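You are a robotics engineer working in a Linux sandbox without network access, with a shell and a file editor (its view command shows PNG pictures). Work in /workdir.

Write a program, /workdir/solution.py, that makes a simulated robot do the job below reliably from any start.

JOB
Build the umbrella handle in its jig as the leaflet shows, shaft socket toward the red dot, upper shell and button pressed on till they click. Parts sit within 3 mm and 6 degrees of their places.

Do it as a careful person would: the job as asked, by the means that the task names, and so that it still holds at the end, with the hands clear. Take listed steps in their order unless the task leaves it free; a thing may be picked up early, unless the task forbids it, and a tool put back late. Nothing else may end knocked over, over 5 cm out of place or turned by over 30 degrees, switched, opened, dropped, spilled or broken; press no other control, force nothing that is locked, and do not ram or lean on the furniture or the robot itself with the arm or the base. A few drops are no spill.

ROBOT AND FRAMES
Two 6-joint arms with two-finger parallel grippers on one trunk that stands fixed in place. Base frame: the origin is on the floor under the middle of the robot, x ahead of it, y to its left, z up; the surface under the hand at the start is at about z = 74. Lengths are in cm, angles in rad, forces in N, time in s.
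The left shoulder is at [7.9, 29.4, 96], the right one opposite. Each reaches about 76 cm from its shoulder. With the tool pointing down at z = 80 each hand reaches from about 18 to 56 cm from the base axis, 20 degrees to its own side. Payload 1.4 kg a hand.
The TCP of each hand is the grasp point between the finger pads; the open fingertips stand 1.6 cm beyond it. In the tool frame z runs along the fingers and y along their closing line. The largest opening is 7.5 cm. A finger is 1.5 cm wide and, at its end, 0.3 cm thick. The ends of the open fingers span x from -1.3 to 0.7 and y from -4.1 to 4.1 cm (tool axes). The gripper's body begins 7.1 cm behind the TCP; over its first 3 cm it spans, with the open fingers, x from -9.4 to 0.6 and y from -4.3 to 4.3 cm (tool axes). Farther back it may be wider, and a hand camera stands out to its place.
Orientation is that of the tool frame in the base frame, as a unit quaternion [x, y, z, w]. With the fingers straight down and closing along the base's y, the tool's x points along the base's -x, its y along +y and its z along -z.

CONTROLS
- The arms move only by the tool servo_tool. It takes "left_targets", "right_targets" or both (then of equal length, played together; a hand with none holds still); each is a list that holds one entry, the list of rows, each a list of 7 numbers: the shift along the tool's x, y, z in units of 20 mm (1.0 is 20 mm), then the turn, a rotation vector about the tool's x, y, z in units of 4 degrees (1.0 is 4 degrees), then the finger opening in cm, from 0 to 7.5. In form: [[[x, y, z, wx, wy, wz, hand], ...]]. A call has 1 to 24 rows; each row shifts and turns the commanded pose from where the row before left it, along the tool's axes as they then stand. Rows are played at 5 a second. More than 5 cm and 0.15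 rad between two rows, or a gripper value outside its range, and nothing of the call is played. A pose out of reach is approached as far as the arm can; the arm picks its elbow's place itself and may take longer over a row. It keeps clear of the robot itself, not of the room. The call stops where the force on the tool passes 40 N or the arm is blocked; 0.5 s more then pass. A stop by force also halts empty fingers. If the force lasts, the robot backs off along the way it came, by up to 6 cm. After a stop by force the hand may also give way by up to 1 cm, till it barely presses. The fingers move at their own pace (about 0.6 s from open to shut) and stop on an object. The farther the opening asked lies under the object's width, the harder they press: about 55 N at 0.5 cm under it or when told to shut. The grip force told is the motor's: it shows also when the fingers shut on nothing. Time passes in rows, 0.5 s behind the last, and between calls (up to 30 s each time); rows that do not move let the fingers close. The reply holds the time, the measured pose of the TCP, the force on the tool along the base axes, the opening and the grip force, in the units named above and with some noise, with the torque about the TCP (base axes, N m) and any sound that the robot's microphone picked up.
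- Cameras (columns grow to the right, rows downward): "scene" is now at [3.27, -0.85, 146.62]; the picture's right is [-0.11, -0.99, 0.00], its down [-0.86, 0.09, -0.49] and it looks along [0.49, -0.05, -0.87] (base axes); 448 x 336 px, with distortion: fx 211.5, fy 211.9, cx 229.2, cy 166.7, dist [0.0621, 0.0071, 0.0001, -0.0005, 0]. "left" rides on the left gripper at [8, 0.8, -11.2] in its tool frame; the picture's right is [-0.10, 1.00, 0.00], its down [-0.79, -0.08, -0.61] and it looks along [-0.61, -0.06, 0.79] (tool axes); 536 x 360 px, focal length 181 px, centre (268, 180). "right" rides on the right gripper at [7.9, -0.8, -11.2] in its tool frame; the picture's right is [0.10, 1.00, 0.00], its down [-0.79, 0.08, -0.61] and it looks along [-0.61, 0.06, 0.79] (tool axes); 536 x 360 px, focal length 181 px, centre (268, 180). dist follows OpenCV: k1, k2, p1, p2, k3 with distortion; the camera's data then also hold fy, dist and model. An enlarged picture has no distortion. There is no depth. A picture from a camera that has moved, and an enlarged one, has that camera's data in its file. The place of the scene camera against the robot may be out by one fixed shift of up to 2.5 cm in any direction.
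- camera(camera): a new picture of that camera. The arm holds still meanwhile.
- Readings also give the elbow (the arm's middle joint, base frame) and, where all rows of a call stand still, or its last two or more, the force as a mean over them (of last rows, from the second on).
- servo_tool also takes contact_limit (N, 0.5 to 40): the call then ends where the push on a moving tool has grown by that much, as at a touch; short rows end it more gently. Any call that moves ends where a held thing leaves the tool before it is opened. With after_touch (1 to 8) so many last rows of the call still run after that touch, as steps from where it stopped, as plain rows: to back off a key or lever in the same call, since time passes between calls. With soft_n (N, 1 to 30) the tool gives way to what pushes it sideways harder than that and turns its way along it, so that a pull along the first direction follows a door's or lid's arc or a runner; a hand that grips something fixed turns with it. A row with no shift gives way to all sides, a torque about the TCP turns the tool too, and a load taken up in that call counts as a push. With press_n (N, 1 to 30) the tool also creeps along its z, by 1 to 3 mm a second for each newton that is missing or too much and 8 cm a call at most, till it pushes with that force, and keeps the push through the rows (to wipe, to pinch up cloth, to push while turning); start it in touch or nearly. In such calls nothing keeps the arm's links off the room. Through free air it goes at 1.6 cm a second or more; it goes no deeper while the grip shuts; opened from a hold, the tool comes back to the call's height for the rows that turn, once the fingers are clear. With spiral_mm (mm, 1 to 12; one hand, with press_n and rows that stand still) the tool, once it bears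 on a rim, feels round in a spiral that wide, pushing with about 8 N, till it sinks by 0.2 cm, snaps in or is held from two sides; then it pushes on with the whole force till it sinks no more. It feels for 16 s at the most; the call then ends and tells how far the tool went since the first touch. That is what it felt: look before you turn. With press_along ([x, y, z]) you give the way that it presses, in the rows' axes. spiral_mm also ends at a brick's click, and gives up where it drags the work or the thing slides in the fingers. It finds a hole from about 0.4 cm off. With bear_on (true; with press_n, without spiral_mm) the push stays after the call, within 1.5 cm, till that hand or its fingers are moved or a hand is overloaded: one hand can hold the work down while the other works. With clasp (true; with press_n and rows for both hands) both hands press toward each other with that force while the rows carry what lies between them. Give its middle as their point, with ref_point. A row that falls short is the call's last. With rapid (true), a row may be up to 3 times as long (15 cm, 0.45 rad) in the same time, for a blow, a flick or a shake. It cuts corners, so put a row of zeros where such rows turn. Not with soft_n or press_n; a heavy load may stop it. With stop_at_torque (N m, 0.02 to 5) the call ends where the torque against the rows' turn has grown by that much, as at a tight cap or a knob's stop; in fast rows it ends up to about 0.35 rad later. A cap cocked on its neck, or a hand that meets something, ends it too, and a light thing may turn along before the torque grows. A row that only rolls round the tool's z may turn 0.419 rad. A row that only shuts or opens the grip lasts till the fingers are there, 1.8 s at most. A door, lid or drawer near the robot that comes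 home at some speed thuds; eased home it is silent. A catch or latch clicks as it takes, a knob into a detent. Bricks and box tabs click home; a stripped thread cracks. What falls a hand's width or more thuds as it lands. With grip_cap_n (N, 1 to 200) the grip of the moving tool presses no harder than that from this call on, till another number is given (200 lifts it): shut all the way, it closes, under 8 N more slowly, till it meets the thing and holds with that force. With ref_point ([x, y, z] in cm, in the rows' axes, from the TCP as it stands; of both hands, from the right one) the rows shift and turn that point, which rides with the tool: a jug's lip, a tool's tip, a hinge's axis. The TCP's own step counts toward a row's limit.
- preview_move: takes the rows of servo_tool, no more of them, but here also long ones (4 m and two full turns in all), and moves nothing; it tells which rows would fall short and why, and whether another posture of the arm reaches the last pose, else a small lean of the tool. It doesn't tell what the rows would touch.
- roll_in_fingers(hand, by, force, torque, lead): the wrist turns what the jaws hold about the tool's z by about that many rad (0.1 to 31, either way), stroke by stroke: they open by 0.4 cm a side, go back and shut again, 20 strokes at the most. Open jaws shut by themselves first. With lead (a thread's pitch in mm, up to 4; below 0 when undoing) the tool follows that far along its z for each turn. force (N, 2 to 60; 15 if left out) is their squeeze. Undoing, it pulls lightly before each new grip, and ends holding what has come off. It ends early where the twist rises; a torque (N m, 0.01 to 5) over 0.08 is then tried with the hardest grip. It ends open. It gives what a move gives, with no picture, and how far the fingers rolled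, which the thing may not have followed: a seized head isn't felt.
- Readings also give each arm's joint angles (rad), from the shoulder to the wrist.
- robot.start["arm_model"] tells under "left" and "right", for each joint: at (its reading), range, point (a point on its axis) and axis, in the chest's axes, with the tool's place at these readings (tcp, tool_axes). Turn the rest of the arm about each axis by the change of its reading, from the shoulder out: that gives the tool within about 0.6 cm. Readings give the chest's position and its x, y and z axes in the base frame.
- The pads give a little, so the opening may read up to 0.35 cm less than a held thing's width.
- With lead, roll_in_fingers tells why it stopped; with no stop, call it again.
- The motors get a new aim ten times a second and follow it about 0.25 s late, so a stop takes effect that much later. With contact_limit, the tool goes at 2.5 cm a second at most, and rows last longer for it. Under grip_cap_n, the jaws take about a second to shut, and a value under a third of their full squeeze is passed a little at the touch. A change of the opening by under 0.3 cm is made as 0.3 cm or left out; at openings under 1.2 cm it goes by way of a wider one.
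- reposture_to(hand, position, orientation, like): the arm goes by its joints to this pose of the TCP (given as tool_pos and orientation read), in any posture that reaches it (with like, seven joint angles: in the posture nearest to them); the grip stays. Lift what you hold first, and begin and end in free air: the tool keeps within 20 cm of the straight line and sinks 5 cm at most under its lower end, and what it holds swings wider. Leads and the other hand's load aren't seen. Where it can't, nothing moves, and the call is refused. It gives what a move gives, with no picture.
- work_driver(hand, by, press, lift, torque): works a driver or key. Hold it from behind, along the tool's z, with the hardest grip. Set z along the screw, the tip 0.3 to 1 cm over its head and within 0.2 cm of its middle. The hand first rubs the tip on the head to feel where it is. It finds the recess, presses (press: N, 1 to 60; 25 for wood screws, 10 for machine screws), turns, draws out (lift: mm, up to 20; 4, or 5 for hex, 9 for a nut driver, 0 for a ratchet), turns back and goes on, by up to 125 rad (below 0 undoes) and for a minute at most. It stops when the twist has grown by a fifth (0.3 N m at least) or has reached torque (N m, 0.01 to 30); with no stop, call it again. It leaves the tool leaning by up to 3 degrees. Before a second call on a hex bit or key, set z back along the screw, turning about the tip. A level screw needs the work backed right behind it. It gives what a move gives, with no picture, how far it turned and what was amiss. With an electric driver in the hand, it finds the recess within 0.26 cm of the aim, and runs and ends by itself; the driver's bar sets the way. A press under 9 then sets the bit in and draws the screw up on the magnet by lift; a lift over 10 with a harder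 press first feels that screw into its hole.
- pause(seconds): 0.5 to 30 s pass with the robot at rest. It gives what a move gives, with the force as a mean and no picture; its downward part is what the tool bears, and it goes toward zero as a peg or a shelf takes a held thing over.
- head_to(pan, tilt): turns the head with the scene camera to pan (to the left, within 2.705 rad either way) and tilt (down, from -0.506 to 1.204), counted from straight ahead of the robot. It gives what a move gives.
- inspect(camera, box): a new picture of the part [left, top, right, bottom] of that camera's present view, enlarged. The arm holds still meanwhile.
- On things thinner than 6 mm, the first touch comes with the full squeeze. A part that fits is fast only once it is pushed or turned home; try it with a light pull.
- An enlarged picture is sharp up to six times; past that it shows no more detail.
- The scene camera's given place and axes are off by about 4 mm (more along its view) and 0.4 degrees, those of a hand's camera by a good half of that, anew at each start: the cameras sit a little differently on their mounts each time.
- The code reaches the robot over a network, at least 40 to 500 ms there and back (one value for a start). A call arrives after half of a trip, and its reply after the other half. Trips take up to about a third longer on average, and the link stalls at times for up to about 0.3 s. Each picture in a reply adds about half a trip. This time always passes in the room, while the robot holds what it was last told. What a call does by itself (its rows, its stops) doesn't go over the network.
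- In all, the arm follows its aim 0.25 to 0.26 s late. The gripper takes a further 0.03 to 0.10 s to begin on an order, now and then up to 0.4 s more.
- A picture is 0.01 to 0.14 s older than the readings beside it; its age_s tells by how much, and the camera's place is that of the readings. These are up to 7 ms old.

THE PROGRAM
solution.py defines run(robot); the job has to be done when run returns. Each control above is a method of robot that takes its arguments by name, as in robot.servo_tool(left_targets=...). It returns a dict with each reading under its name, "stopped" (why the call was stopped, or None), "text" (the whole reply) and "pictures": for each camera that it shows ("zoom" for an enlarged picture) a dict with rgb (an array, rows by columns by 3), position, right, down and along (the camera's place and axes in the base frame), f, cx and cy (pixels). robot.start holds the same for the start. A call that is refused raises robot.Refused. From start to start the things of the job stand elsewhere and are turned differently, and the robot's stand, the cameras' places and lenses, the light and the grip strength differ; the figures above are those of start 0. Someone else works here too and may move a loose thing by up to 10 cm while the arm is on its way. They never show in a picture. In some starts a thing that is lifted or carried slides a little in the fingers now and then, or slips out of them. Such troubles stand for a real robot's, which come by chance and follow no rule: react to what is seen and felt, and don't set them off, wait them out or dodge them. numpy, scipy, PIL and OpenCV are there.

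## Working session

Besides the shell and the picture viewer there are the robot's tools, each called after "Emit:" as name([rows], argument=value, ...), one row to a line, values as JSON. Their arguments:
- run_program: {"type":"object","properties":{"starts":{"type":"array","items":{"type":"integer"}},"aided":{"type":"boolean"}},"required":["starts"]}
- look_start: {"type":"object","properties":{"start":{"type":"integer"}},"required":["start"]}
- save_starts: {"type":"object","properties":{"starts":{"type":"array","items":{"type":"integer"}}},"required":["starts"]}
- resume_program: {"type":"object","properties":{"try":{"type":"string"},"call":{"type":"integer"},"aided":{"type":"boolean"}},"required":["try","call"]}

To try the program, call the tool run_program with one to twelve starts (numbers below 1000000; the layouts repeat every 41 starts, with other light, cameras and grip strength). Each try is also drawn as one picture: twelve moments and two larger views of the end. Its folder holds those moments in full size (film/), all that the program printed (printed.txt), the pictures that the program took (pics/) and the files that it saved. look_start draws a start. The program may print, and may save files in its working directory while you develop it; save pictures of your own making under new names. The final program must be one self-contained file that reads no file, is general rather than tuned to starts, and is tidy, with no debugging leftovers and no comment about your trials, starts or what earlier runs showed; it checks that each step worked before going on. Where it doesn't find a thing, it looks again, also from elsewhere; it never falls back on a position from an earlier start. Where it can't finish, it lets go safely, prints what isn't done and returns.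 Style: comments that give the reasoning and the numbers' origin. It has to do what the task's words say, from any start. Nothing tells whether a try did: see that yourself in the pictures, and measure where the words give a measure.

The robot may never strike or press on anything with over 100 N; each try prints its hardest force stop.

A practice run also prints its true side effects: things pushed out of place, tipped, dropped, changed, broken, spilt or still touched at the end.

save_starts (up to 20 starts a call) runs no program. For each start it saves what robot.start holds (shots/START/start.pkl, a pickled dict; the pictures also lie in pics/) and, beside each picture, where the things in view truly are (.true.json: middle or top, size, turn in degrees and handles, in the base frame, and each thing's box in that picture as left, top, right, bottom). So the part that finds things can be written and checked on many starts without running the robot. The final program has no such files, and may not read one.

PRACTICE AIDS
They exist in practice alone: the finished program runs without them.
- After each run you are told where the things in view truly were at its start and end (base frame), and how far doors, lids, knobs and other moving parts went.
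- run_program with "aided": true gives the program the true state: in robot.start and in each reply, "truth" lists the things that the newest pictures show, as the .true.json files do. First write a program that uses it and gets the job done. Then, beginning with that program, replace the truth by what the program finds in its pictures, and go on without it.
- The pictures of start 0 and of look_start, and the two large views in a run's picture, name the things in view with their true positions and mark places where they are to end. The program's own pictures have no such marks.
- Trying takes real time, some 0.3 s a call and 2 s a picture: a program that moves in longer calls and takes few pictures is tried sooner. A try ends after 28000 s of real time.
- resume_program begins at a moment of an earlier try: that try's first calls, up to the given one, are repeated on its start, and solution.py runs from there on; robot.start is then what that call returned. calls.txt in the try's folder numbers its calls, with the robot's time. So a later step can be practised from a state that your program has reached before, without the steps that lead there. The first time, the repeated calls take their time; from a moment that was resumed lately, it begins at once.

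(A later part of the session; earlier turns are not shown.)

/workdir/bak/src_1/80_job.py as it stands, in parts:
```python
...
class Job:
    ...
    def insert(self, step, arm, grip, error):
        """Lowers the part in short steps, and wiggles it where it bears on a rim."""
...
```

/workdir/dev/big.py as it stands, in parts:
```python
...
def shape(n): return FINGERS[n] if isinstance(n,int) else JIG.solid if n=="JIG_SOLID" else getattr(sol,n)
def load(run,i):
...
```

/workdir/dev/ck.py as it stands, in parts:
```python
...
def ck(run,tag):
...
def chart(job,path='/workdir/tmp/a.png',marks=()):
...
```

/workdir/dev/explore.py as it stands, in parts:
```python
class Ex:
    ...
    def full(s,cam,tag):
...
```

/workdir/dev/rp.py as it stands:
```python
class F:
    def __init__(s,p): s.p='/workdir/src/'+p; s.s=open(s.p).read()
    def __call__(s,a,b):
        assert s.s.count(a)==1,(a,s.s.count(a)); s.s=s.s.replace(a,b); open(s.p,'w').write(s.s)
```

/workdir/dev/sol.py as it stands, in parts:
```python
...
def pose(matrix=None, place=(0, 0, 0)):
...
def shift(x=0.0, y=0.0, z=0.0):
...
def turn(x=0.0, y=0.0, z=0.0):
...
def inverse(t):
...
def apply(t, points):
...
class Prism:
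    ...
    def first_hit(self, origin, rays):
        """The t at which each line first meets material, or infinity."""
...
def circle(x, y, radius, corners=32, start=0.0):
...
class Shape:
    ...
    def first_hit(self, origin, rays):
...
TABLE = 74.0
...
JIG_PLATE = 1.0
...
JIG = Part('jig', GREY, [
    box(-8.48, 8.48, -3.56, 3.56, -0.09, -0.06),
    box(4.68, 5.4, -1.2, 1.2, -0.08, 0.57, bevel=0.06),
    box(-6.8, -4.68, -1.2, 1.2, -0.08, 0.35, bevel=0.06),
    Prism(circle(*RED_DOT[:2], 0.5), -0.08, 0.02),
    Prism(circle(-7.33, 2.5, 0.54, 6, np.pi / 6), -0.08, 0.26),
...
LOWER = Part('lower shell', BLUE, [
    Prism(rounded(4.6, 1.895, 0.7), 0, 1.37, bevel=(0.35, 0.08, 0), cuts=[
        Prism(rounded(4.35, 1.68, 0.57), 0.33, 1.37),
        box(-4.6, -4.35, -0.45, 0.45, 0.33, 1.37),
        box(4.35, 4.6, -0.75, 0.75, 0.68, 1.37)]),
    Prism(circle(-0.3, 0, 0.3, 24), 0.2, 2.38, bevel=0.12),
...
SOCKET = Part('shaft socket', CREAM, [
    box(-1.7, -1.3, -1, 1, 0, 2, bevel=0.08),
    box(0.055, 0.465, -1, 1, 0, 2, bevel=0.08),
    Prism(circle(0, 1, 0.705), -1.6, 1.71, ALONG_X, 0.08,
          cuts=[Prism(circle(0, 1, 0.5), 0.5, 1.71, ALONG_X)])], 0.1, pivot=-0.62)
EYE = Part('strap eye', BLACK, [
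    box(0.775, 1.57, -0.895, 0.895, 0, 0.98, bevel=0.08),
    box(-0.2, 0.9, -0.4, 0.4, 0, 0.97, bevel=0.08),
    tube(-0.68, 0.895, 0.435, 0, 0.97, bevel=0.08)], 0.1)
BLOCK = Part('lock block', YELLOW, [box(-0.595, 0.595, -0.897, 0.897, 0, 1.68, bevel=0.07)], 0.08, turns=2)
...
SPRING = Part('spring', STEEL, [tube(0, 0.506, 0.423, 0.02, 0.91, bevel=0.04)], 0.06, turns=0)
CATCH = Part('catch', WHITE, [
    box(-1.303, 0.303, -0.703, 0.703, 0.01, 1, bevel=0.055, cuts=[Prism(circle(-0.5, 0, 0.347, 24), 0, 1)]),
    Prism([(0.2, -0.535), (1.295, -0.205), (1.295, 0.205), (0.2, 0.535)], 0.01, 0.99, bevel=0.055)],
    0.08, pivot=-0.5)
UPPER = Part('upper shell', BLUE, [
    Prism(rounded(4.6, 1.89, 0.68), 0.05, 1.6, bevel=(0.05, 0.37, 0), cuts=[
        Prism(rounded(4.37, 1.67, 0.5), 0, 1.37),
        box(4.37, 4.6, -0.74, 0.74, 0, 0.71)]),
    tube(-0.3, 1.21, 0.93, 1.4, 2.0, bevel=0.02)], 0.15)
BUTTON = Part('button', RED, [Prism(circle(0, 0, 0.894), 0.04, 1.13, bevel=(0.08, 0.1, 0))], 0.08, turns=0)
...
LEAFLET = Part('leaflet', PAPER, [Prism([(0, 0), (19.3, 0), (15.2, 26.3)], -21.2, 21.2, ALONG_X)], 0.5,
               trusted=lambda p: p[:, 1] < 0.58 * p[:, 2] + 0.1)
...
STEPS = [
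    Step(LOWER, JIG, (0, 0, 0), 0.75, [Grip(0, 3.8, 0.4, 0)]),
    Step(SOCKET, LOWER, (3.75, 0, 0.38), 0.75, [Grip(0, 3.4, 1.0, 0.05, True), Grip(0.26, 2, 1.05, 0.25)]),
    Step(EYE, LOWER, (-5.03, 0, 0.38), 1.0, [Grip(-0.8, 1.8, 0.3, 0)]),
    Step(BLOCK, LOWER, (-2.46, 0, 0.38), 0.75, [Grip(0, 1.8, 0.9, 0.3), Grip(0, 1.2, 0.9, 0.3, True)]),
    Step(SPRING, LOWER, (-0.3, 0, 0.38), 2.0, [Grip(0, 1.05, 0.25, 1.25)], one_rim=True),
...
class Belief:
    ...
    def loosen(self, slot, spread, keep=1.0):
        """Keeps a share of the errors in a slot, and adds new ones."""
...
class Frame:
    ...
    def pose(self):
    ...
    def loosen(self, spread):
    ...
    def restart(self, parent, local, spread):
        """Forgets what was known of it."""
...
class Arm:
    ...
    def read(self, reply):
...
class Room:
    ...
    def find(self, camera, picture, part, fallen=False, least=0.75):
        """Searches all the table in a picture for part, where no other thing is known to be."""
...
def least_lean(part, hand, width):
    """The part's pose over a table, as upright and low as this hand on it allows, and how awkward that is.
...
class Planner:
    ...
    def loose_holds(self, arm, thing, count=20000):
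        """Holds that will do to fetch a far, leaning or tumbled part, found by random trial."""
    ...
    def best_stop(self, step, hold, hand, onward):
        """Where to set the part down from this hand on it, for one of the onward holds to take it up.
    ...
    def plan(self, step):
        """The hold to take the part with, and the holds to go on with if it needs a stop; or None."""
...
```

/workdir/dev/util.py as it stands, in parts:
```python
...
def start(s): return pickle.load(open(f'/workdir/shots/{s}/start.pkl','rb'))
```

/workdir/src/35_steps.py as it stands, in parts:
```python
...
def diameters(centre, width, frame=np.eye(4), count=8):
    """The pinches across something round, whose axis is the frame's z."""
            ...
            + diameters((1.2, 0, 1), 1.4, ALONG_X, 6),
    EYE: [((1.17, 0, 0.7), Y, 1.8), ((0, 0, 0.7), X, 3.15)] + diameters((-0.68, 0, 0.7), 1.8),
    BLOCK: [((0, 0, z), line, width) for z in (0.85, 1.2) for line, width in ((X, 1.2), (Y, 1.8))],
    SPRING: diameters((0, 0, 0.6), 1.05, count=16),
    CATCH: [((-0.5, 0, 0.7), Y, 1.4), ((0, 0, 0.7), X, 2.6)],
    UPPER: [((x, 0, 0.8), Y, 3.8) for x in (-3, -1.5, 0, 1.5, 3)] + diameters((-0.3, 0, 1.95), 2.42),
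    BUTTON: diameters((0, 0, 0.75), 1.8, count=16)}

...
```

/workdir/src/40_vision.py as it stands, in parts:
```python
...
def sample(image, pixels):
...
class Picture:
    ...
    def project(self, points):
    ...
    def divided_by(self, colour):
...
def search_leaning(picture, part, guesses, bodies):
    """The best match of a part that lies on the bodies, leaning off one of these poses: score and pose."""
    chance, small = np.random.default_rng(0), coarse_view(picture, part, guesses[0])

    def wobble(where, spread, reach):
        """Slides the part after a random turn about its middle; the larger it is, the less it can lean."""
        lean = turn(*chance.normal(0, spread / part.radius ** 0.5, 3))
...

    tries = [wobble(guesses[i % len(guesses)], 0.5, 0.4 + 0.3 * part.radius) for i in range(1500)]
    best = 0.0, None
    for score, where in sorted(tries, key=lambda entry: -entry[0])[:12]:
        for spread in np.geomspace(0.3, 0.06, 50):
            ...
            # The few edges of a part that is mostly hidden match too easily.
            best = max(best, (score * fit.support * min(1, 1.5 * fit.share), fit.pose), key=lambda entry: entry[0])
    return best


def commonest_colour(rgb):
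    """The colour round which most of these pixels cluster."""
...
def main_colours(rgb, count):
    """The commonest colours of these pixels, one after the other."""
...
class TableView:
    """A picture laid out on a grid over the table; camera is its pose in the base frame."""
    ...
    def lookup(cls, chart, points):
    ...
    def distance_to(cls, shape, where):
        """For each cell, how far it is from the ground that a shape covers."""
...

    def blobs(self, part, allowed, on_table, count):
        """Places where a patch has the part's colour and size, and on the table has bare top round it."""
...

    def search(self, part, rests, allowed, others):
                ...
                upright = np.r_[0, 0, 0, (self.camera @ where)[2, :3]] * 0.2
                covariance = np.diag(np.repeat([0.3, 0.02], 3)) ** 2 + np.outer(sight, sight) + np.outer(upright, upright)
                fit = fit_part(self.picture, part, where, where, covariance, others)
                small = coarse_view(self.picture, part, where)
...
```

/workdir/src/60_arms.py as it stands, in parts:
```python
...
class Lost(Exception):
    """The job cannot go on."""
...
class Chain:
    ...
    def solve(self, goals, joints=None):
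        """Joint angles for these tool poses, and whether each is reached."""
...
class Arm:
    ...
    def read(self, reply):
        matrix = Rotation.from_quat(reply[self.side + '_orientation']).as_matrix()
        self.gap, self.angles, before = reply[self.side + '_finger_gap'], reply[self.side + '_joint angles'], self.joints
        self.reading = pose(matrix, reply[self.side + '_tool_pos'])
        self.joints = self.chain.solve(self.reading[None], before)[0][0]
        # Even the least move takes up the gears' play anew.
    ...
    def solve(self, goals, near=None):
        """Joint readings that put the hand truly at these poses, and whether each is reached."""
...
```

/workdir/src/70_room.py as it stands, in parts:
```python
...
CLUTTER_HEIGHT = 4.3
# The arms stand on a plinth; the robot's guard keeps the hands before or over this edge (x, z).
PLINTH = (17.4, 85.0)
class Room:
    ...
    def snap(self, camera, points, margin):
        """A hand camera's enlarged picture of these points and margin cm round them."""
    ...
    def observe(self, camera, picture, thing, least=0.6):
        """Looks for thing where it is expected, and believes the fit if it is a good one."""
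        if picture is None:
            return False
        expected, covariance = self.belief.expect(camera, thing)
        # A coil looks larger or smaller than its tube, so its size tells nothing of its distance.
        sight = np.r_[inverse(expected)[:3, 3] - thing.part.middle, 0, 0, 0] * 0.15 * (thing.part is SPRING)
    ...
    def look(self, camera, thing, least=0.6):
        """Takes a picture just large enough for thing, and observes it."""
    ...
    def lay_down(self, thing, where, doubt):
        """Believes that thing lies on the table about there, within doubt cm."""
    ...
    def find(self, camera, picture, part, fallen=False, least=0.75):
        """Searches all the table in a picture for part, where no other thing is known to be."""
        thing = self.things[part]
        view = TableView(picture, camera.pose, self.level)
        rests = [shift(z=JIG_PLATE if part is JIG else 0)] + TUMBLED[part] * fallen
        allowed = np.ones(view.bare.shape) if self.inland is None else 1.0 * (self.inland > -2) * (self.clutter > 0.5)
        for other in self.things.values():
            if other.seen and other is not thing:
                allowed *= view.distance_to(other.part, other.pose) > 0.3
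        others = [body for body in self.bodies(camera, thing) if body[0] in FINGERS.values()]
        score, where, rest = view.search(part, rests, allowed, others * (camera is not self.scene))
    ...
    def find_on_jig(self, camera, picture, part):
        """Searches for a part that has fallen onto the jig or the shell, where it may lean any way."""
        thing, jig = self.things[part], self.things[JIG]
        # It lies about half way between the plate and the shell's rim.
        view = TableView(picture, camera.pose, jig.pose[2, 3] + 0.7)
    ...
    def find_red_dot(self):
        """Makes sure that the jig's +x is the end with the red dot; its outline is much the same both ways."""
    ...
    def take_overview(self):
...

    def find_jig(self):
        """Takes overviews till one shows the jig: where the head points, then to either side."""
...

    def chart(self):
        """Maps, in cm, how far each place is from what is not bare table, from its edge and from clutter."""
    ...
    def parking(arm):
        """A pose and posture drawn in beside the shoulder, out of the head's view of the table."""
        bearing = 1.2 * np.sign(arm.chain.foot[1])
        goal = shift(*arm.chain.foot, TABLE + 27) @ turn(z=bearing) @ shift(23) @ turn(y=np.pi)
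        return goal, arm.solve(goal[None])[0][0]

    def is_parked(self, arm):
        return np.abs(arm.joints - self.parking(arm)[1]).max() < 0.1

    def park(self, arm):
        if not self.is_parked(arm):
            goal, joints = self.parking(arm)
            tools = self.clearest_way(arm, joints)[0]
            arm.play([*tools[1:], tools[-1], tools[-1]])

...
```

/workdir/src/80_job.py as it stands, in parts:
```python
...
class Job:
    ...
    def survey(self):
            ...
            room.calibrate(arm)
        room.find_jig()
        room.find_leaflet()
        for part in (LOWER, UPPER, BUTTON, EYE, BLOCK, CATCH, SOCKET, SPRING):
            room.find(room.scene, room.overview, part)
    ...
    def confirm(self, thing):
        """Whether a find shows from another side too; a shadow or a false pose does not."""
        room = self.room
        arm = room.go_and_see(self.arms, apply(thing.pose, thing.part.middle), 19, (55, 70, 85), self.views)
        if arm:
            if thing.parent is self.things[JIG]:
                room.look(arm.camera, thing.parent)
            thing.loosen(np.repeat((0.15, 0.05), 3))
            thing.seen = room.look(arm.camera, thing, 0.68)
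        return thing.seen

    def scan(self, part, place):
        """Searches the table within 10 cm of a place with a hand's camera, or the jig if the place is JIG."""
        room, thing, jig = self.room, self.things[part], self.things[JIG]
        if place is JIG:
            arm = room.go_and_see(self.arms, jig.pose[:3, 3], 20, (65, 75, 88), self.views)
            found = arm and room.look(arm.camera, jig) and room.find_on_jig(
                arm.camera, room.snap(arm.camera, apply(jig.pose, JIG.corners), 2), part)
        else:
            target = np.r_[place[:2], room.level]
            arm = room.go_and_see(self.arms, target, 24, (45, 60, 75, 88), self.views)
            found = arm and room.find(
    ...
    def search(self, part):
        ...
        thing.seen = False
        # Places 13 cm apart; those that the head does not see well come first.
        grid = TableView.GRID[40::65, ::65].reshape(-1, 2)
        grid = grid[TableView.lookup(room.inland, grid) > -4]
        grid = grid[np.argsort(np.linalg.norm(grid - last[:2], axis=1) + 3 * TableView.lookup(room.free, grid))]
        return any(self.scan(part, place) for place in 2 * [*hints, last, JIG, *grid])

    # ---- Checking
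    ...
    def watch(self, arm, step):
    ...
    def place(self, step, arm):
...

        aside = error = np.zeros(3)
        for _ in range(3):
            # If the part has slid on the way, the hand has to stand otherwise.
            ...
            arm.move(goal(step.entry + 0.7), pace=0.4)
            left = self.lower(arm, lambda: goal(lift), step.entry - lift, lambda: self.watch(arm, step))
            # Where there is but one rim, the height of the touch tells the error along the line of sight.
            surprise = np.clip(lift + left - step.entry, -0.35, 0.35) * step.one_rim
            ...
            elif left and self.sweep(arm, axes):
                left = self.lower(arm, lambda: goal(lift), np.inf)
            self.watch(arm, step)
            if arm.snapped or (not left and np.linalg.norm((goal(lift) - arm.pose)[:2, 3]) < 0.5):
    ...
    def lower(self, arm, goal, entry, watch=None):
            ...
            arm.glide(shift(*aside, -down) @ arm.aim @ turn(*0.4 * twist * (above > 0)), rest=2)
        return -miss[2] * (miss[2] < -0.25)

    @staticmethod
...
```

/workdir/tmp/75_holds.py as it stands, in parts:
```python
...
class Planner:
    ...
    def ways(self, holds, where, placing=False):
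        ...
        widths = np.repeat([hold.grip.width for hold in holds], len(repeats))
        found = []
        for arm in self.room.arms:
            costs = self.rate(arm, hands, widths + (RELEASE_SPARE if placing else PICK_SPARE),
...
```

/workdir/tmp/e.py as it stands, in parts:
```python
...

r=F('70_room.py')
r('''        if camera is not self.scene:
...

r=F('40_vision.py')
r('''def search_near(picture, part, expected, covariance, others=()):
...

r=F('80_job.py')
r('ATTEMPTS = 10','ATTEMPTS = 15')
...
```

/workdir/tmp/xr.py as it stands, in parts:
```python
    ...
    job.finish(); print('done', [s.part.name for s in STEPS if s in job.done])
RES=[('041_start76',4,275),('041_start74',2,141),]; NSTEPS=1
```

```bash
cd /workdir; cat > tmp/e1.py <<'P'
import sys; sys.path.insert(0,'dev')
from rp import F
r=F('80_job.py')
r('''        """Whether a find shows from another side too; a shadow or a false pose does not."""
        room = self.room
        arm = room.go_and_see(self.arms, apply(thing.pose, thing.part.middle), 19, (55, 70, 85), self.views)
        if arm:
            if thing.parent is self.things[JIG]:
                room.look(arm.camera, thing.parent)
            thing.loosen(np.repeat((0.15, 0.05), 3))
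            thing.seen = room.look(arm.camera, thing, 0.68)
        return thing.seen
''','''        """Whether a find shows from another side too; a shadow or a false pose does not."""
        room, part, jig = self.room, thing.part, self.things[JIG]
        for _ in range(3):
            middle = apply(thing.pose, part.middle)
            arm = (room.go_and_see(self.arms, middle, 19, (55, 70, 85), self.views)
                   or room.go_and_see(self.arms, middle, 25, (35, 45, 60, 75), self.views))
            if not arm:
                break
            if thing.parent is jig:
                room.look(arm.camera, jig)
            thing.loosen(np.repeat((0.15, 0.05), 3))
            if room.look(arm.camera, thing, 0.68):
                return True
            # From one side, a part that leans toward the camera looks much like one that leans away.
            if thing.parent is not jig or not room.find_on_jig(
                    arm.camera, room.snap(arm.camera, [middle], part.radius + 1.5), part):
                break
        thing.seen = False
        return False
''')
r('''        # Places 13 cm apart; those that the head does not see well come first.
        grid = TableView.GRID[40::65, ::65].reshape(-1, 2)
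        grid = grid[TableView.lookup(room.inland, grid) > -4]
        grid = grid[np.argsort(np.linalg.norm(grid - last[:2], axis=1) + 3 * TableView.lookup(room.free, grid))]
        return any(self.scan(part, place) for place in 2 * [*hints, last, JIG, *grid])
''','''        # Places 13 cm apart before and beside the leaflet; those that the head does not see well come first.
        grid = TableView.GRID[40::65, ::65].reshape(-1, 2)
        before = apply(inverse(self.things[LEAFLET].pose), np.c_[grid, np.full(len(grid), TABLE)])[:, 1] < 2
        grid = grid[before & (TableView.lookup(room.inland, grid) > -4)
                    & (np.linalg.norm(grid - jig[:2, 3], axis=1) < WORKPLACE - 10)]
        grid = grid[np.argsort(np.linalg.norm(grid - last[:2], axis=1) + 3 * TableView.lookup(room.free, grid))]
        # The jig has the most places to hide in, so it gets a look from a new side every so often.
        rounds = [[last, JIG, *some] for some in np.array_split(grid, 3)]
        return any(self.scan(part, place) for place in 2 * sum(rounds, hints))
''')
r('''        aside = error = np.zeros(3)
''','''        def go_down(*more):
            # Held up within 0.25 cm, a part is past its ribs; a ring may still stand on top of the post.
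            left = self.lower(arm, lambda: goal(lift), *more)
            return left * (left > 0.25 or step.one_rim)

        aside = error = np.zeros(3)
''')
r('''            left = self.lower(arm, lambda: goal(lift), step.entry - lift, lambda: self.watch(arm, step))
''','''            left = go_down(step.entry - lift, lambda: self.watch(arm, step))
''')
r('''                left = self.lower(arm, lambda: goal(lift), np.inf)
''','''                left = go_down(np.inf)
''')
r('''        return -miss[2] * (miss[2] < -0.25)
''','''        return -miss[2]
''')
r=F('70_room.py')
r('''# The arms stand on a plinth''','''# The parts are laid out within 32 cm of the jig and may be moved by 10; other people's things lie beyond.
WORKPLACE = 42
# The arms stand on a plinth''')
r('''        """Searches all the table in a picture for part, where no other thing is known to be."""
        thing = self.things[part]
''','''        """Searches the table in a picture for part, where no other thing is known to be."""
        thing, jig, leaflet = self.things[part], self.things[JIG], self.things[LEAFLET]
''')
r('''        allowed = np.ones(view.bare.shape) if self.inland is None else 1.0 * (self.inland > -2) * (self.clutter > 0.5)
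        for other in self.things.values():
            if other.seen and other is not thing:
                allowed *= view.distance_to(other.part, other.pose) > 0.3
''','''        allowed = np.full(view.bare.shape, True) if self.inland is None else (self.inland > -2) & (self.clutter > 0.5)
        if part is not JIG:
            # The leaflet has pictures of all the parts on it.
            allowed &= np.linalg.norm(view.GRID - jig.pose[:2, 3], axis=2) < WORKPLACE
            allowed &= ~view.hidden_by(LEAFLET, leaflet.pose)
        for other in self.things.values():
            if other.seen and other is not thing:
                allowed &= view.distance_to(other.part, other.pose) > 0.3
''')
r('''        thing, jig = self.things[part], self.things[JIG]
        # It lies about''','''        if picture is None:
            return False
        thing, jig = self.things[part], self.things[JIG]
        # It lies about''')
r=F('40_vision.py')
r('''    def blobs(self''','''    def hidden_by(self, shape, where):
        """For each cell, whether a shape stands between it and the camera."""
        back, cells = inverse(where), self.GRID.reshape(-1, 2)
        eye = apply(back, self.camera[:3, 3])
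        hits = shape.first_hit(eye, apply(back, np.c_[cells, np.full(len(cells), self.level)]) - eye)
        return hits.reshape(self.bare.shape) < 1

    def blobs(self''')
r('''    """The best match of a part that lies on the bodies, leaning off one of these poses: score and pose."""
''','''    """The best match of a part that lies on the bodies, leaning off one of these poses: score and pose.

    The first of the poses is an upright one.
    """
''')
r('''    best = 0.0, None
    for score, where in sorted''','''    found = []
    for score, where in sorted''')
r('''            best = max(best, (score * fit.support * min(1, 1.5 * fit.share), fit.pose), key=lambda entry: entry[0])
    return best
''','''            found.append((score * fit.support * min(1, 1.5 * fit.share), fit.pose))
    # Of matches that are about as good, one that lies flat on a face is the likelier.
    return max(found, key=lambda entry: entry[0] * np.abs(guesses[0][:3, 2] @ entry[1][:3, :3]).max() ** 0.5)
''')
r=F('35_steps.py')
r('''    EYE: [((1.17, 0, 0.7), Y, 1.8), ((0, 0, 0.7), X, 3.15)] + diameters((-0.68, 0, 0.7), 1.8),
    BLOCK: [((0, 0, z), line, width) for z in (0.85, 1.2) for line, width in ((X, 1.2), (Y, 1.8))],
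''','''    EYE: [((1.17, 0, 0.7), Y, 1.8), ((0, 0, 0.7), X, 3.15), ((1.17, 0, 0.5), Z, 1), ((-0.68, 0, 0.5), Z, 1)]
         + diameters((-0.68, 0, 0.7), 1.8),
    BLOCK: [((0, 0, z), line, width) for z in (0.85, 1.2) for line, width in ((X, 1.2), (Y, 1.8))]
           + [((0, 0, 0.85), Z, 1.7)],
''')
r('''    CATCH: [((-0.5, 0, 0.7), Y, 1.4), ((0, 0, 0.7), X, 2.6)],
''','''    CATCH: [((-0.5, 0, 0.7), Y, 1.4), ((0, 0, 0.7), X, 2.6), ((-0.2, 0, 0.5), Z, 1)],
''')
r('''    BUTTON: diameters((0, 0, 0.75), 1.8, count=16)}''','''    BUTTON: diameters((0, 0, 0.75), 1.8, count=16) + [((0, 0, 0.6), Z, 1.1)]}''')
P
python tmp/e1.py; ./mk.sh; cat dev/ck.py dev/j1.py dev/x5.py; ls runs/044_start11 runs/044_start11/ov | grep -E '^(ck|9)' | tr '\n' ' '; grep -n -E '>> (search|scan|find_on_jig|confirm|plan|pick)|TROUBLE|<< (scan|search)' runs/044_start11/log.txt | tail -60 | cut -c1-150
```

```text
2530 lines
import sys, os, glob, importlib.util
os.chdir('/workdir/tmp'); sys.path.insert(0,'/workdir')
import solution as S
from solution import *
import numpy as np, cv2
class Dummy:
    class Refused(Exception): pass
S._S['proxy']=Dummy()
def ck(run,tag):
    d=sorted(glob.glob('/workdir/runs/'+run))[-1]
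    f=sorted(glob.glob(f'{d}/ck_{tag}_*.pkl'),key=lambda f:int(f.split('_')[-1][:-4]))[0]
    return S._restore(f)
def chart(job,path='/workdir/tmp/a.png',marks=()):
    room=job.room; view=TableView(room.overview,room.scene.pose,room.level)
    im=np.dstack([view.lay_out(room.overview.colours[...,i],0) for i in (2,1,0)]); im=np.uint8(np.clip(im*np.array([.82,1,1.05])*170,0,255))
    def outline(m,c):
        cs,_=cv2.findContours(np.uint8(m),cv2.RETR_LIST,cv2.CHAIN_APPROX_NONE); cv2.drawContours(im,cs,-1,c,1)
    outline(room.free>0,(0,255,0)); outline(room.clutter<=0,(0,0,255)); outline(room.inland>0,(255,255,0))
    for t in room.things.values():
        if t.seen: outline(TableView.distance_to(t.part,t.pose)<=0,(255,0,255))
    im=im[::-1,::-1][:,120:680]
    return np.ascontiguousarray(im)
from big import *
import sys
run=sys.argv[1]; ims=[]
for i in map(int,sys.argv[2].split(',')):
    D=load(run,i); pic,cam,part=D['pic'],D['cam'],D['shape']
    jig=[cam@w for s,w in D['oth'] if s is JIG]
    if not jig: print(i,'no jig'); continue
    jig=jig[0]; t0=time.time()
    view=TableView(pic,cam,jig[2,3]+0.7)
    places=view.blobs(part,TableView.distance_to(JIG,jig)<2,False,2)
    rests=[shift(*-part.middle*(1,1,0))]+TUMBLED[part]
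    guesses=[inverse(cam)@shift(*p,view.level)@turn(z=y)@r for p in places for r in rests for y in np.arange(0,6.28,0.2)]
    sc,w=search_leaning(pic,part,guesses,D['oth'])
    T=inverse(jig)@cam@w
    f=Fit([(pic,part,np.eye(4),D['oth'])],w,w,np.diag([0.2]*6)**2,(2,))
    print(i,round(sc,2),'sup %.2f share %.2f'%(f.support,f.share),apply(T,part.middle).round(2),'x',T[:3,0].round(2),'z',T[:3,2].round(2),'%.1fs'%(time.time()-t0))
    ims.append(crop(pic,part,w,D['oth'],330,f'#{i} {sc:.2f}',1.6))
if os.path.exists('/workdir/tmp/a.png'): os.remove('/workdir/tmp/a.png')
mont(ims,'/workdir/tmp/a.png',4)
import glob as _g
def _custom(robot):
    # resume from the checkpoint whose clock matches: RES maps clock -> (run, step)
    for run, k, call in RES:
        t = [l for l in open(_g.glob(f'/workdir/runs/{run}')[0] + '/calls.txt') if l.startswith(f'{call} ')]
        job = _restore(_g.glob(f'/workdir/runs/{run}/ck_{k}_{call}.pkl')[0])
        if all(np.linalg.norm(a.reading[:3, 3] - robot.start[a.side + '_tool_pos']) < 0.5 for a in job.arms if a.side + '_tool_pos' in robot.start) and abs(float(t[0].split()[1]) - robot.start.get('clock', float(t[0].split()[1]))) < 5: break
    else: raise SystemExit('no checkpoint')
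    print('resumed', run, k, call)
    try:
        for step in STEPS[k:k + NSTEPS]:
            job.shaken |= step.part is UPPER and step is not STEPS[k]
            job.install(step)
    except (Trouble, Lost) as e: print('Giving up', e)
    job.finish(); print('done', [s.part.name for s in STEPS if s in job.done])
ck_0_49.pkl ck_1_146.pkl ck_2_284.pkl ck_3_423.pkl 901.pkl 902.pkl 903.pkl 904.pkl 905.pkl 906.pkl 907.pkl 908.pkl 909.pkl 910.pkl 911.pkl 912.pkl 913.pkl 914.pkl 915.pkl 916.pkl 1438:[1110  3057.5] >> scan lock block
1442:[1112  3067.2] << scan False
1443:[1112  3067.2] >> scan lock block
1447:[1115  3082.5] << scan False
1448:[1115  3082.5] >> scan lock block
1452:[1119  3099.5] << scan False
1453:[1119  3099.5] >> scan lock block
1457:[1122  3111.6] << scan False
1458:[1122  3111.6] >> scan lock block
1462:[1126  3128.3] << scan False
1463:[1126  3128.3] >> scan lock block
1467:[1129  3138.1] << scan False
1468:[1129  3138.1] >> scan lock block
1469:[1129  3138.1] << scan False
1470:[1129  3138.1] >> scan lock block
1474:[1133  3159.7] >> confirm lock block
1479:[1137  3176.8] << scan False
1480:[1137  3176.8] >> scan lock block
1484:[1141  3193.4] << scan False
1485:[1141  3193.4] >> scan lock block
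1489:[1145  3211.9] >> confirm lock block
1494:[1151  3237.2] << scan False
1495:[1151  3237.2] >> scan lock block
1499:[1157  3259.2] << scan False
1500:[1157  3259.2] >> scan lock block
1504:[1160  3270.9] << scan False
1505:[1160  3270.9] >> scan lock block
1509:[1164  3287.5] >> confirm lock block
1514:[1168  3305.0] << scan False
1515:[1168  3305.0] >> scan lock block
1519:[1172  3321.4] << scan False
1520:[1172  3321.4] >> scan lock block
1524:[1175  3334.9] << scan False
1525:[1175  3334.9] >> scan lock block
1529:[1177  3342.1] << scan False
1530:[1177  3342.1] >> scan lock block
1534:[1180  3354.3] << scan False
1535:[1180  3354.3] >> scan lock block
1539:[1182  3361.4] << scan False
1540:[1182  3361.4] >> scan lock block
1544:[1186  3381.9] << scan False
1545:[1186  3381.9] >> scan lock block
1549:[1192  3405.3] << scan False
1550:[1192  3405.3] >> scan lock block jig
1554:[1196  3419.4] >> find_on_jig left lock block
1558:[1196  3419.4] >> confirm lock block
1564:[1200  3439.5] << scan True
1565:[1200  3439.5] << search True
1567:[1200  3439.5] >> plan lock block
1574:[1202  3459.8] >> search lock block
1575:[1202  3459.8] >> scan lock block
1579:[1204  3467.1] << scan False
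1583:[1219  3483.2] >> scan lock block
1587:[1222  3499.3] << scan False
1588:[1222  3499.3] >> scan lock block jig
1592:[1226  3509.1] >> find_on_jig right lock block
1596:[1226  3509.1] >> confirm lock block
1602:[1233  3543.7] << scan True
1603:[1233  3543.7] << search True
1605:[1233  3543.7] >> plan lock block
```

```bash
cd /workdir; cat > dev/f9.py <<'P'
from ck import *
import time
ims=[]
for run in ['041_start64','041_start68','041_start76','039_start42','036_start44','036_start53','044_start0','041_start79']:
    job=ck(run,0); room=job.room; out=[]
    old={p:t.pose.copy() for p,t in room.things.items()}
    im=chart(job)
    jig=room.things[JIG].pose
    grid = TableView.GRID[40::65, ::65].reshape(-1, 2)
    before = apply(inverse(room.things[LEAFLET].pose), np.c_[grid, np.full(len(grid), TABLE)])[:, 1] < 2
    grid = grid[before & (TableView.lookup(room.inland, grid) > -4) & (np.linalg.norm(grid - jig[:2, 3], axis=1) < WORKPLACE - 10)]
    for x,y in grid:
        cv2.circle(im,(int(799-(y+80)/0.2-120),int(399-(x-10)/0.2)),4,(0,255,255),-1)
    for p in (LOWER, UPPER, BUTTON, EYE, BLOCK, CATCH, SOCKET, SPRING):
        t0=time.time(); ok=room.find(room.scene,room.overview,p)
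        out.append(f"{p.name[:3]} {int(ok)} {np.linalg.norm(room.things[p].pose[:3,3]-old[p][:3,3]):.1f}")
    print(run,len(grid),out,round(time.time()-t0,1))
    ims.append(cv2.resize(im,None,fx=0.7,fy=0.7,interpolation=cv2.INTER_AREA))
if os.path.exists('a.png'): os.remove('a.png')
cv2.imwrite('a.png',np.vstack([np.hstack(ims[:4]),np.hstack(ims[4:])]))
P
cd dev; python f9.py; sed -n 1558,1573p ../runs/044_start11/log.txt | cut -c1-200
```

```text
041_start64 15 ['low 1 0.0', 'upp 1 0.0', 'but 1 0.2', 'str 1 0.0', 'loc 1 0.0', 'cat 1 0.0', 'sha 1 0.0', 'spr 1 0.1'] 0.3
041_start68 15 ['low 1 0.0', 'upp 1 0.0', 'but 1 0.1', 'str 1 0.0', 'loc 1 0.0', 'cat 1 0.0', 'sha 1 0.0', 'spr 1 0.0'] 0.3
041_start76 14 ['low 1 0.0', 'upp 1 0.0', 'but 1 0.1', 'str 1 0.0', 'loc 1 0.0', 'cat 1 0.0', 'sha 1 0.0', 'spr 1 0.0'] 0.3
039_start42 11 ['low 1 0.0', 'upp 1 0.0', 'but 1 0.1', 'str 1 0.0', 'loc 1 0.0', 'cat 1 0.0', 'sha 1 0.0', 'spr 1 0.0'] 0.3
036_start44 12 ['low 1 0.0', 'upp 1 0.0', 'but 1 0.1', 'str 1 0.0', 'loc 1 0.0', 'cat 1 0.0', 'sha 1 0.0', 'spr 1 0.0'] 0.3
036_start53 11 ['low 1 0.0', 'upp 1 0.0', 'but 1 0.0', 'str 1 0.0', 'loc 1 0.0', 'cat 1 0.0', 'sha 1 0.0', 'spr 1 0.0'] 0.3
044_start0 12 ['low 1 0.0', 'upp 1 0.0', 'but 1 0.1', 'str 1 0.0', 'loc 1 0.0', 'cat 1 0.0', 'sha 1 0.0', 'spr 1 0.0'] 0.3
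041_start79 14 ['low 1 0.0', 'upp 1 0.0', 'but 1 0.0', 'str 1 0.0', 'loc 1 0.0', 'cat 1 0.0', 'sha 1 0.0', 'spr 1 0.1'] 0.3
[1196  3419.4] >> confirm lock block
[1196  3419.4] >> travel left [45.7  1.6 85.1]
[1199  3439.5] #258 left  jig          ok  sup 0.87 col 0.76 share 0.79 chi   1.4 d 19 off [ 0.138 -0.108  0.072] [-0.  -0.1 -0.3] 
[1200  3439.5] #259 left  lock block   ok  sup 0.93 col 0.83 share 0.91 chi   1.4 d 18 off [0.24  0.003 0.072] [0.  0.8 2.6] 
[1200  3439.5] << confirm True
[1200  3439.5]    found lock block True [-2.8  0.2  1.6] z [ 0.    1.   -0.02] est-true [-0.205 -1.475  0.002]
[1200  3439.5] << scan True
[1200  3439.5] << search True
[1200  3439.5]    misfit lock block 19.46 [-0.253  1.057  1.291] [  42.1   98.4 -101.5]
[1200  3439.5] >> plan lock block
[1200  3439.5] >> recover lock block
[1200  3439.5] >> recheck_arms 
[1200  3439.5] >> misses_jig left
[1200  3439.5] >> travel left [45.3  5.3 87.4]
[1202  3459.8] #260 left  jig          ok  sup 0.91 col 0.86 share 0.84 chi   0.5 d 22 off [-0.02   0.064 -0.   ] [0.1 0.1 0. ] 
[1202  3459.8] << misses_jig False
```

View /workdir/tmp/a.png

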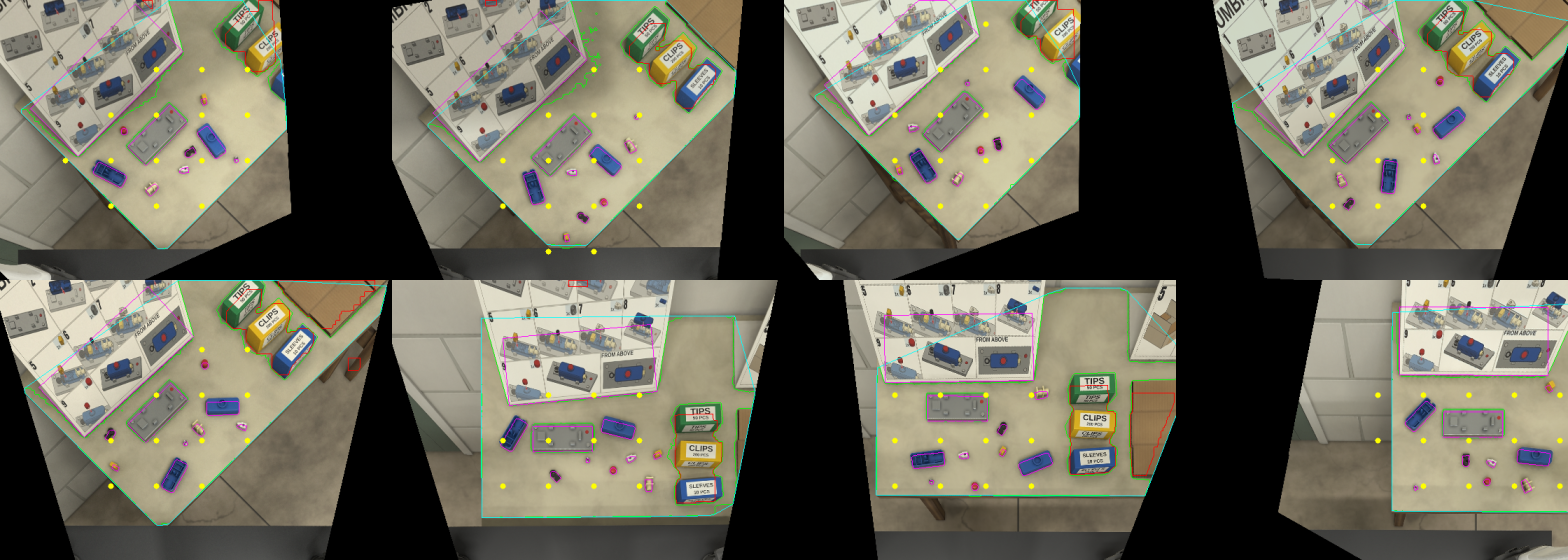

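```bash
cd /workdir; cat > dev/f10.py <<'P'
from ck import *
import pickle,time
job=ck('044_start11',3); room=job.room
D=pickle.load(open('/workdir/runs/044_start11/ov/259.pkl','rb')); J=pickle.load(open('/workdir/runs/044_start11/ov/258.pkl','rb'))
rel=inverse(J['cam']@J['fit'])@D['cam']@D['fit']
th=room.things[BLOCK]; th.restart(room.things[JIG],rel,np.full(6,0.01)); th.seen=True
print(rel.round(2))
t0=time.time(); hold,onward=job.planner.plan(STEPS[3]); print(time.time()-t0)
if hold: print(hold.cost,hold.width,hold.spare,hold.arm.side,(th.pose@hold.hand).round(2),least_lean(BLOCK,hold.hand,hold.width), job.planner.best_stop(STEPS[3],hold,hold.hand,onward))
else: print(None,[ (round(h.cost,1),h.width) for a in room.arms for h in job.planner.loose_holds(a,th)][:20])
P
cd dev; python f10.py
```

```text
[[-0.69 -0.72  0.   -2.75]
 [-0.02  0.02  1.   -0.66]
 [-0.72  0.69 -0.02  1.66]
 [ 0.    0.    0.    1.  ]]
15.126818895339966
26.09853296848447 1.7 1.4 left [[ 0.01  1.   -0.02 48.9 ]
 [ 0.8  -0.02 -0.6   3.34]
 [-0.6  -0.01 -0.8  78.05]
 [ 0.    0.    0.    1.  ]] (array([[ 0.966,  0.083,  0.246,  0.   ],
       [ 0.083,  0.8  , -0.594,  0.   ],
       [-0.246,  0.594,  0.766,  0.679],
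       [ 0.   ,  0.   ,  0.   ,  1.   ]]), np.float64(2.698131700797732)) (np.float64(9.475708034929479), array([[ 0.5  , -0.866,  0.   , 41.2  ],
       [ 0.866,  0.5  ,  0.   ,  5.8  ],
       [ 0.   ,  0.   ,  1.   , 74.018],
       [ 0.   ,  0.   ,  0.   ,  1.   ]]))
```

```bash
cd /workdir; grep -h "scene leaflet" runs/0[234][0-9]_*/log.txt | awk '{for(i=1;i<=NF;i++){if($i=="sup")s=$(i+1); if($i=="chi")c=$(i+1); if($i=="ok"||$i=="BAD")o=$i}; print o,s,c}' | sort | awk '{printf "%s/%s/%s ", $1,$2,$3}' | cut -c1-1500; echo; grep -l "scene leaflet *BAD" runs/0[234][0-9]_*/log.txt; awk 'length>120{print FILENAME": "FNR": "length}' src/*.py; python -m pyflakes dev/sol.py 2>&1 | head; python - <<'P'
import re,ast
s=open('/workdir/dev/sol.py').read(); t=ast.parse(s)
names=set()
for n in ast.walk(t):
    if isinstance(n,(ast.FunctionDef,ast.ClassDef)): names.add(n.name)
    if isinstance(n,ast.Name) and isinstance(n.ctx,ast.Store): names.add(n.id)
    if isinstance(n,ast.Attribute) and isinstance(n.ctx,ast.Store): names.add(n.attr)
loads=set()
for n in ast.walk(t):
    if isinstance(n,ast.Name) and isinstance(n.ctx,ast.Load): loads.add(n.id)
    if isinstance(n,ast.Attribute) and isinstance(n.ctx,ast.Load): loads.add(n.attr)
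print('unused',names-loads)
for f in ast.walk(t):
    if isinstance(f,ast.FunctionDef):
        st={n.id for n in ast.walk(f) if isinstance(n,ast.Name) and isinstance(n.ctx,ast.Store)}|{a.arg for a in f.args.args}
        ld={n.id for n in ast.walk(f) if isinstance(n,ast.Name) and isinstance(n.ctx,ast.Load)}
        if st-ld-{'_','self'}: print(f.name,st-ld-{'_','self'})
P
```

```text
ok/0.70/7.4 ok/0.97/5.7 ok/0.99/1.9 ok/1.00/0.2 ok/1.00/0.5 ok/1.00/0.8 ok/1.00/0.8 ok/1.00/0.8 ok/1.00/0.8 ok/1.00/0.8 ok/1.00/0.8 ok/1.00/0.9 ok/1.00/1.1 ok/1.00/1.1 ok/1.00/1.1 ok/1.00/1.1 ok/1.00/1.2 ok/1.00/1.3 ok/1.00/1.4 ok/1.00/1.4 ok/1.00/1.4 ok/1.00/1.4 ok/1.00/1.4 ok/1.00/1.4 ok/1.00/1.4 ok/1.00/1.5 ok/1.00/1.5 ok/1.00/1.5 ok/1.00/1.5 ok/1.00/1.5 ok/1.00/1.5 ok/1.00/1.5 ok/1.00/1.5 ok/1.00/1.5 ok/1.00/1.5 ok/1.00/1.6 ok/1.00/1.6 ok/1.00/1.6 ok/1.00/1.6 ok/1.00/1.6 ok/1.00/1.7 ok/1.00/1.7 ok/1.00/1.7 ok/1.00/1.7 ok/1.00/1.7 ok/1.00/1.7 ok/1.00/1.8 ok/1.00/1.8 ok/1.00/1.8 ok/1.00/1.8 ok/1.00/1.9 ok/1.00/10.2 ok/1.00/13.6 ok/1.00/2.0 ok/1.00/2.0 ok/1.00/2.0 ok/1.00/2.0 ok/1.00/2.0 ok/1.00/2.1 ok/1.00/2.1 ok/1.00/2.1 ok/1.00/2.1 ok/1.00/2.5 ok/1.00/2.6 ok/1.00/2.6 ok/1.00/2.8 ok/1.00/2.9 ok/1.00/3.0 ok/1.00/3.1 ok/1.00/3.1 ok/1.00/3.4 ok/1.00/3.6 ok/1.00/3.6 ok/1.00/3.9 ok/1.00/4.0 ok/1.00/4.0 ok/1.00/5.2 ok/1.00/5.4 ok/1.00/5.5 ok/1.00/6.1 

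src/40_vision.py: 406: 122
src/60_arms.py: 151: 121
python3.13: No module named pyflakes
unused {'_', 'run'}
park {'goal'}
```

```bash
cd /workdir; cat > src/00_header.py <<'P'
"""Builds the umbrella handle in its jig, part by part in the leaflet's order.

The arms' readings are off by millimetres and degrees, and the parts have about
a millimetre of play, so nothing is done by the readings alone. Each thing has a
shape whose edges are fitted to enlarged pictures. One Kalman filter turns these
fits into the poses of the things, the cameras and the true hands, and a part
goes in while it and its seat show in the same picture.

For each step the program chooses an arm and a grip, with a stop on the table if
no one grip will do. It takes the part, lowers it into its seat, presses it till
it clicks if it has to, and looks whether it sits. After a mishap it finds the
part again and tries another way.

Lengths are in cm, angles in rad and forces in N.
"""

import itertools

import cv2
import numpy as np
from scipy.spatial.transform import Rotation
P
cat > tmp/e2.py <<'P'
import sys; sys.path.insert(0,'dev')
from rp import F
r=F('70_room.py')
s=open('src/70_room.py').read()
a=s.index('    def find_jig(self):'); b=s.index('    def chart(self):')
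r(s[a:b],'''    def find_jig(self, raw):
        """Searches an undivided overview for the jig, and learns the table's colour; true if it shows."""
        u, v = raw.centre.astype(int)
        # Wall, leaflet or floor may fill more of the view than the table; round the jig there is no doubt.
        for colour in main_colours(raw.colours[v - 120:v + 200:4, u - 200:u + 250:4], 3):
            if self.find(self.scene, raw.divided_by(colour), JIG):
                ring = np.c_[circle(0, 0, 1, 300) * (13, 6.5), np.full(300, -JIG_PLATE)]
                pixels = raw.project(apply(inverse(self.scene.pose) @ self.things[JIG].pose, ring))
                self.scene.table = commonest_colour(sample(raw.colours, pixels))
                self.overview = raw.divided_by(self.scene.table)
                if self.find(self.scene, self.overview, JIG) and self.find_red_dot():
                    return True
        return False

    def find_leaflet(self):
        """Searches the overview behind the jig for the leaflet, which the arms have to keep off."""
        leaflet, jig = self.things[LEAFLET], self.things[JIG].pose
        self.lay_down(leaflet, jig @ turn(z=np.pi * (jig[0, 1] < 0)) @ shift(4, 10, -JIG_PLATE), 0)
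        leaflet.loosen((4, 3, 0.7, 0.02, 0.01, 0.04))
        leaflet.seen = self.observe(self.scene, self.overview, leaflet)
        return leaflet.seen

    def find_workplace(self):
        """Takes overviews till one shows jig and leaflet: where the head points, then to either side."""
        pan, tilt = self.robot.start['head pan, tilt']
        for aside in (0, 0.05, -0.1, 0.4, -0.4):
            if aside:
                self.robot.head_to(pan=pan + aside, tilt=tilt)
            if self.find_jig(self.take_overview()) and self.find_leaflet():
                return
        raise Lost('the jig with its red dot and the leaflet are not in sight')

''')
r('''# The parts are laid out within 32 cm of the jig and may be moved by 10; other people's things lie beyond.
''','''# Parts lie within a forearm of the jig, or are moved by 10 cm more; beyond that are other people's things.
''')
r('''            goal, joints = self.parking(arm)
            tools = self.clearest_way(arm, joints)[0]
''','''            tools = self.clearest_way(arm, self.parking(arm))[0]
''')
r('''        """A pose and posture drawn in beside''','''        """A posture drawn in beside''')
r('''        return goal, arm.solve(goal[None])[0][0]
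''','''        return arm.solve(goal[None])[0][0]
''')
r('''self.parking(arm)[1]).max()''','''self.parking(arm)).max()''')
r=F('80_job.py')
r('''        room.find_jig()
        room.find_leaflet()
''','''        room.find_workplace()
''')
r=F('40_vision.py')
r('''                covariance = np.diag(np.repeat([0.3, 0.02], 3)) ** 2 + np.outer(sight, sight) + np.outer(upright, upright)
''','''                covariance = (np.diag(np.repeat([0.3, 0.02], 3)) ** 2
                              + np.outer(sight, sight) + np.outer(upright, upright))
''')
r=F('60_arms.py')
r('''        self.gap, self.angles, before = reply[self.side + '_finger_gap'], reply[self.side + '_joint angles'], self.joints
        self.reading = pose(matrix, reply[self.side + '_tool_pos'])
''','''        self.gap, self.angles = reply[self.side + '_finger_gap'], reply[self.side + '_joint angles']
        self.reading, before = pose(matrix, reply[self.side + '_tool_pos']), self.joints
''')
P
python tmp/e2.py; grep -n "parking\|find_jig\|find_leaflet" src/*.py dev/hooks.py; ./mk.sh; awk 'length>120{print FILENAME": "FNR": "length}' src/*.py
```

```text
src/70_room.py:235:    def find_jig(self, raw):
src/70_room.py:249:    def find_leaflet(self):
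src/70_room.py:263:            if self.find_jig(self.take_overview()) and self.find_leaflet():
src/70_room.py:402:    def parking(arm):
src/70_room.py:409:        return np.abs(arm.joints - self.parking(arm)).max() < 0.1
src/70_room.py:413:            tools = self.clearest_way(arm, self.parking(arm))[0]
2548 lines
```

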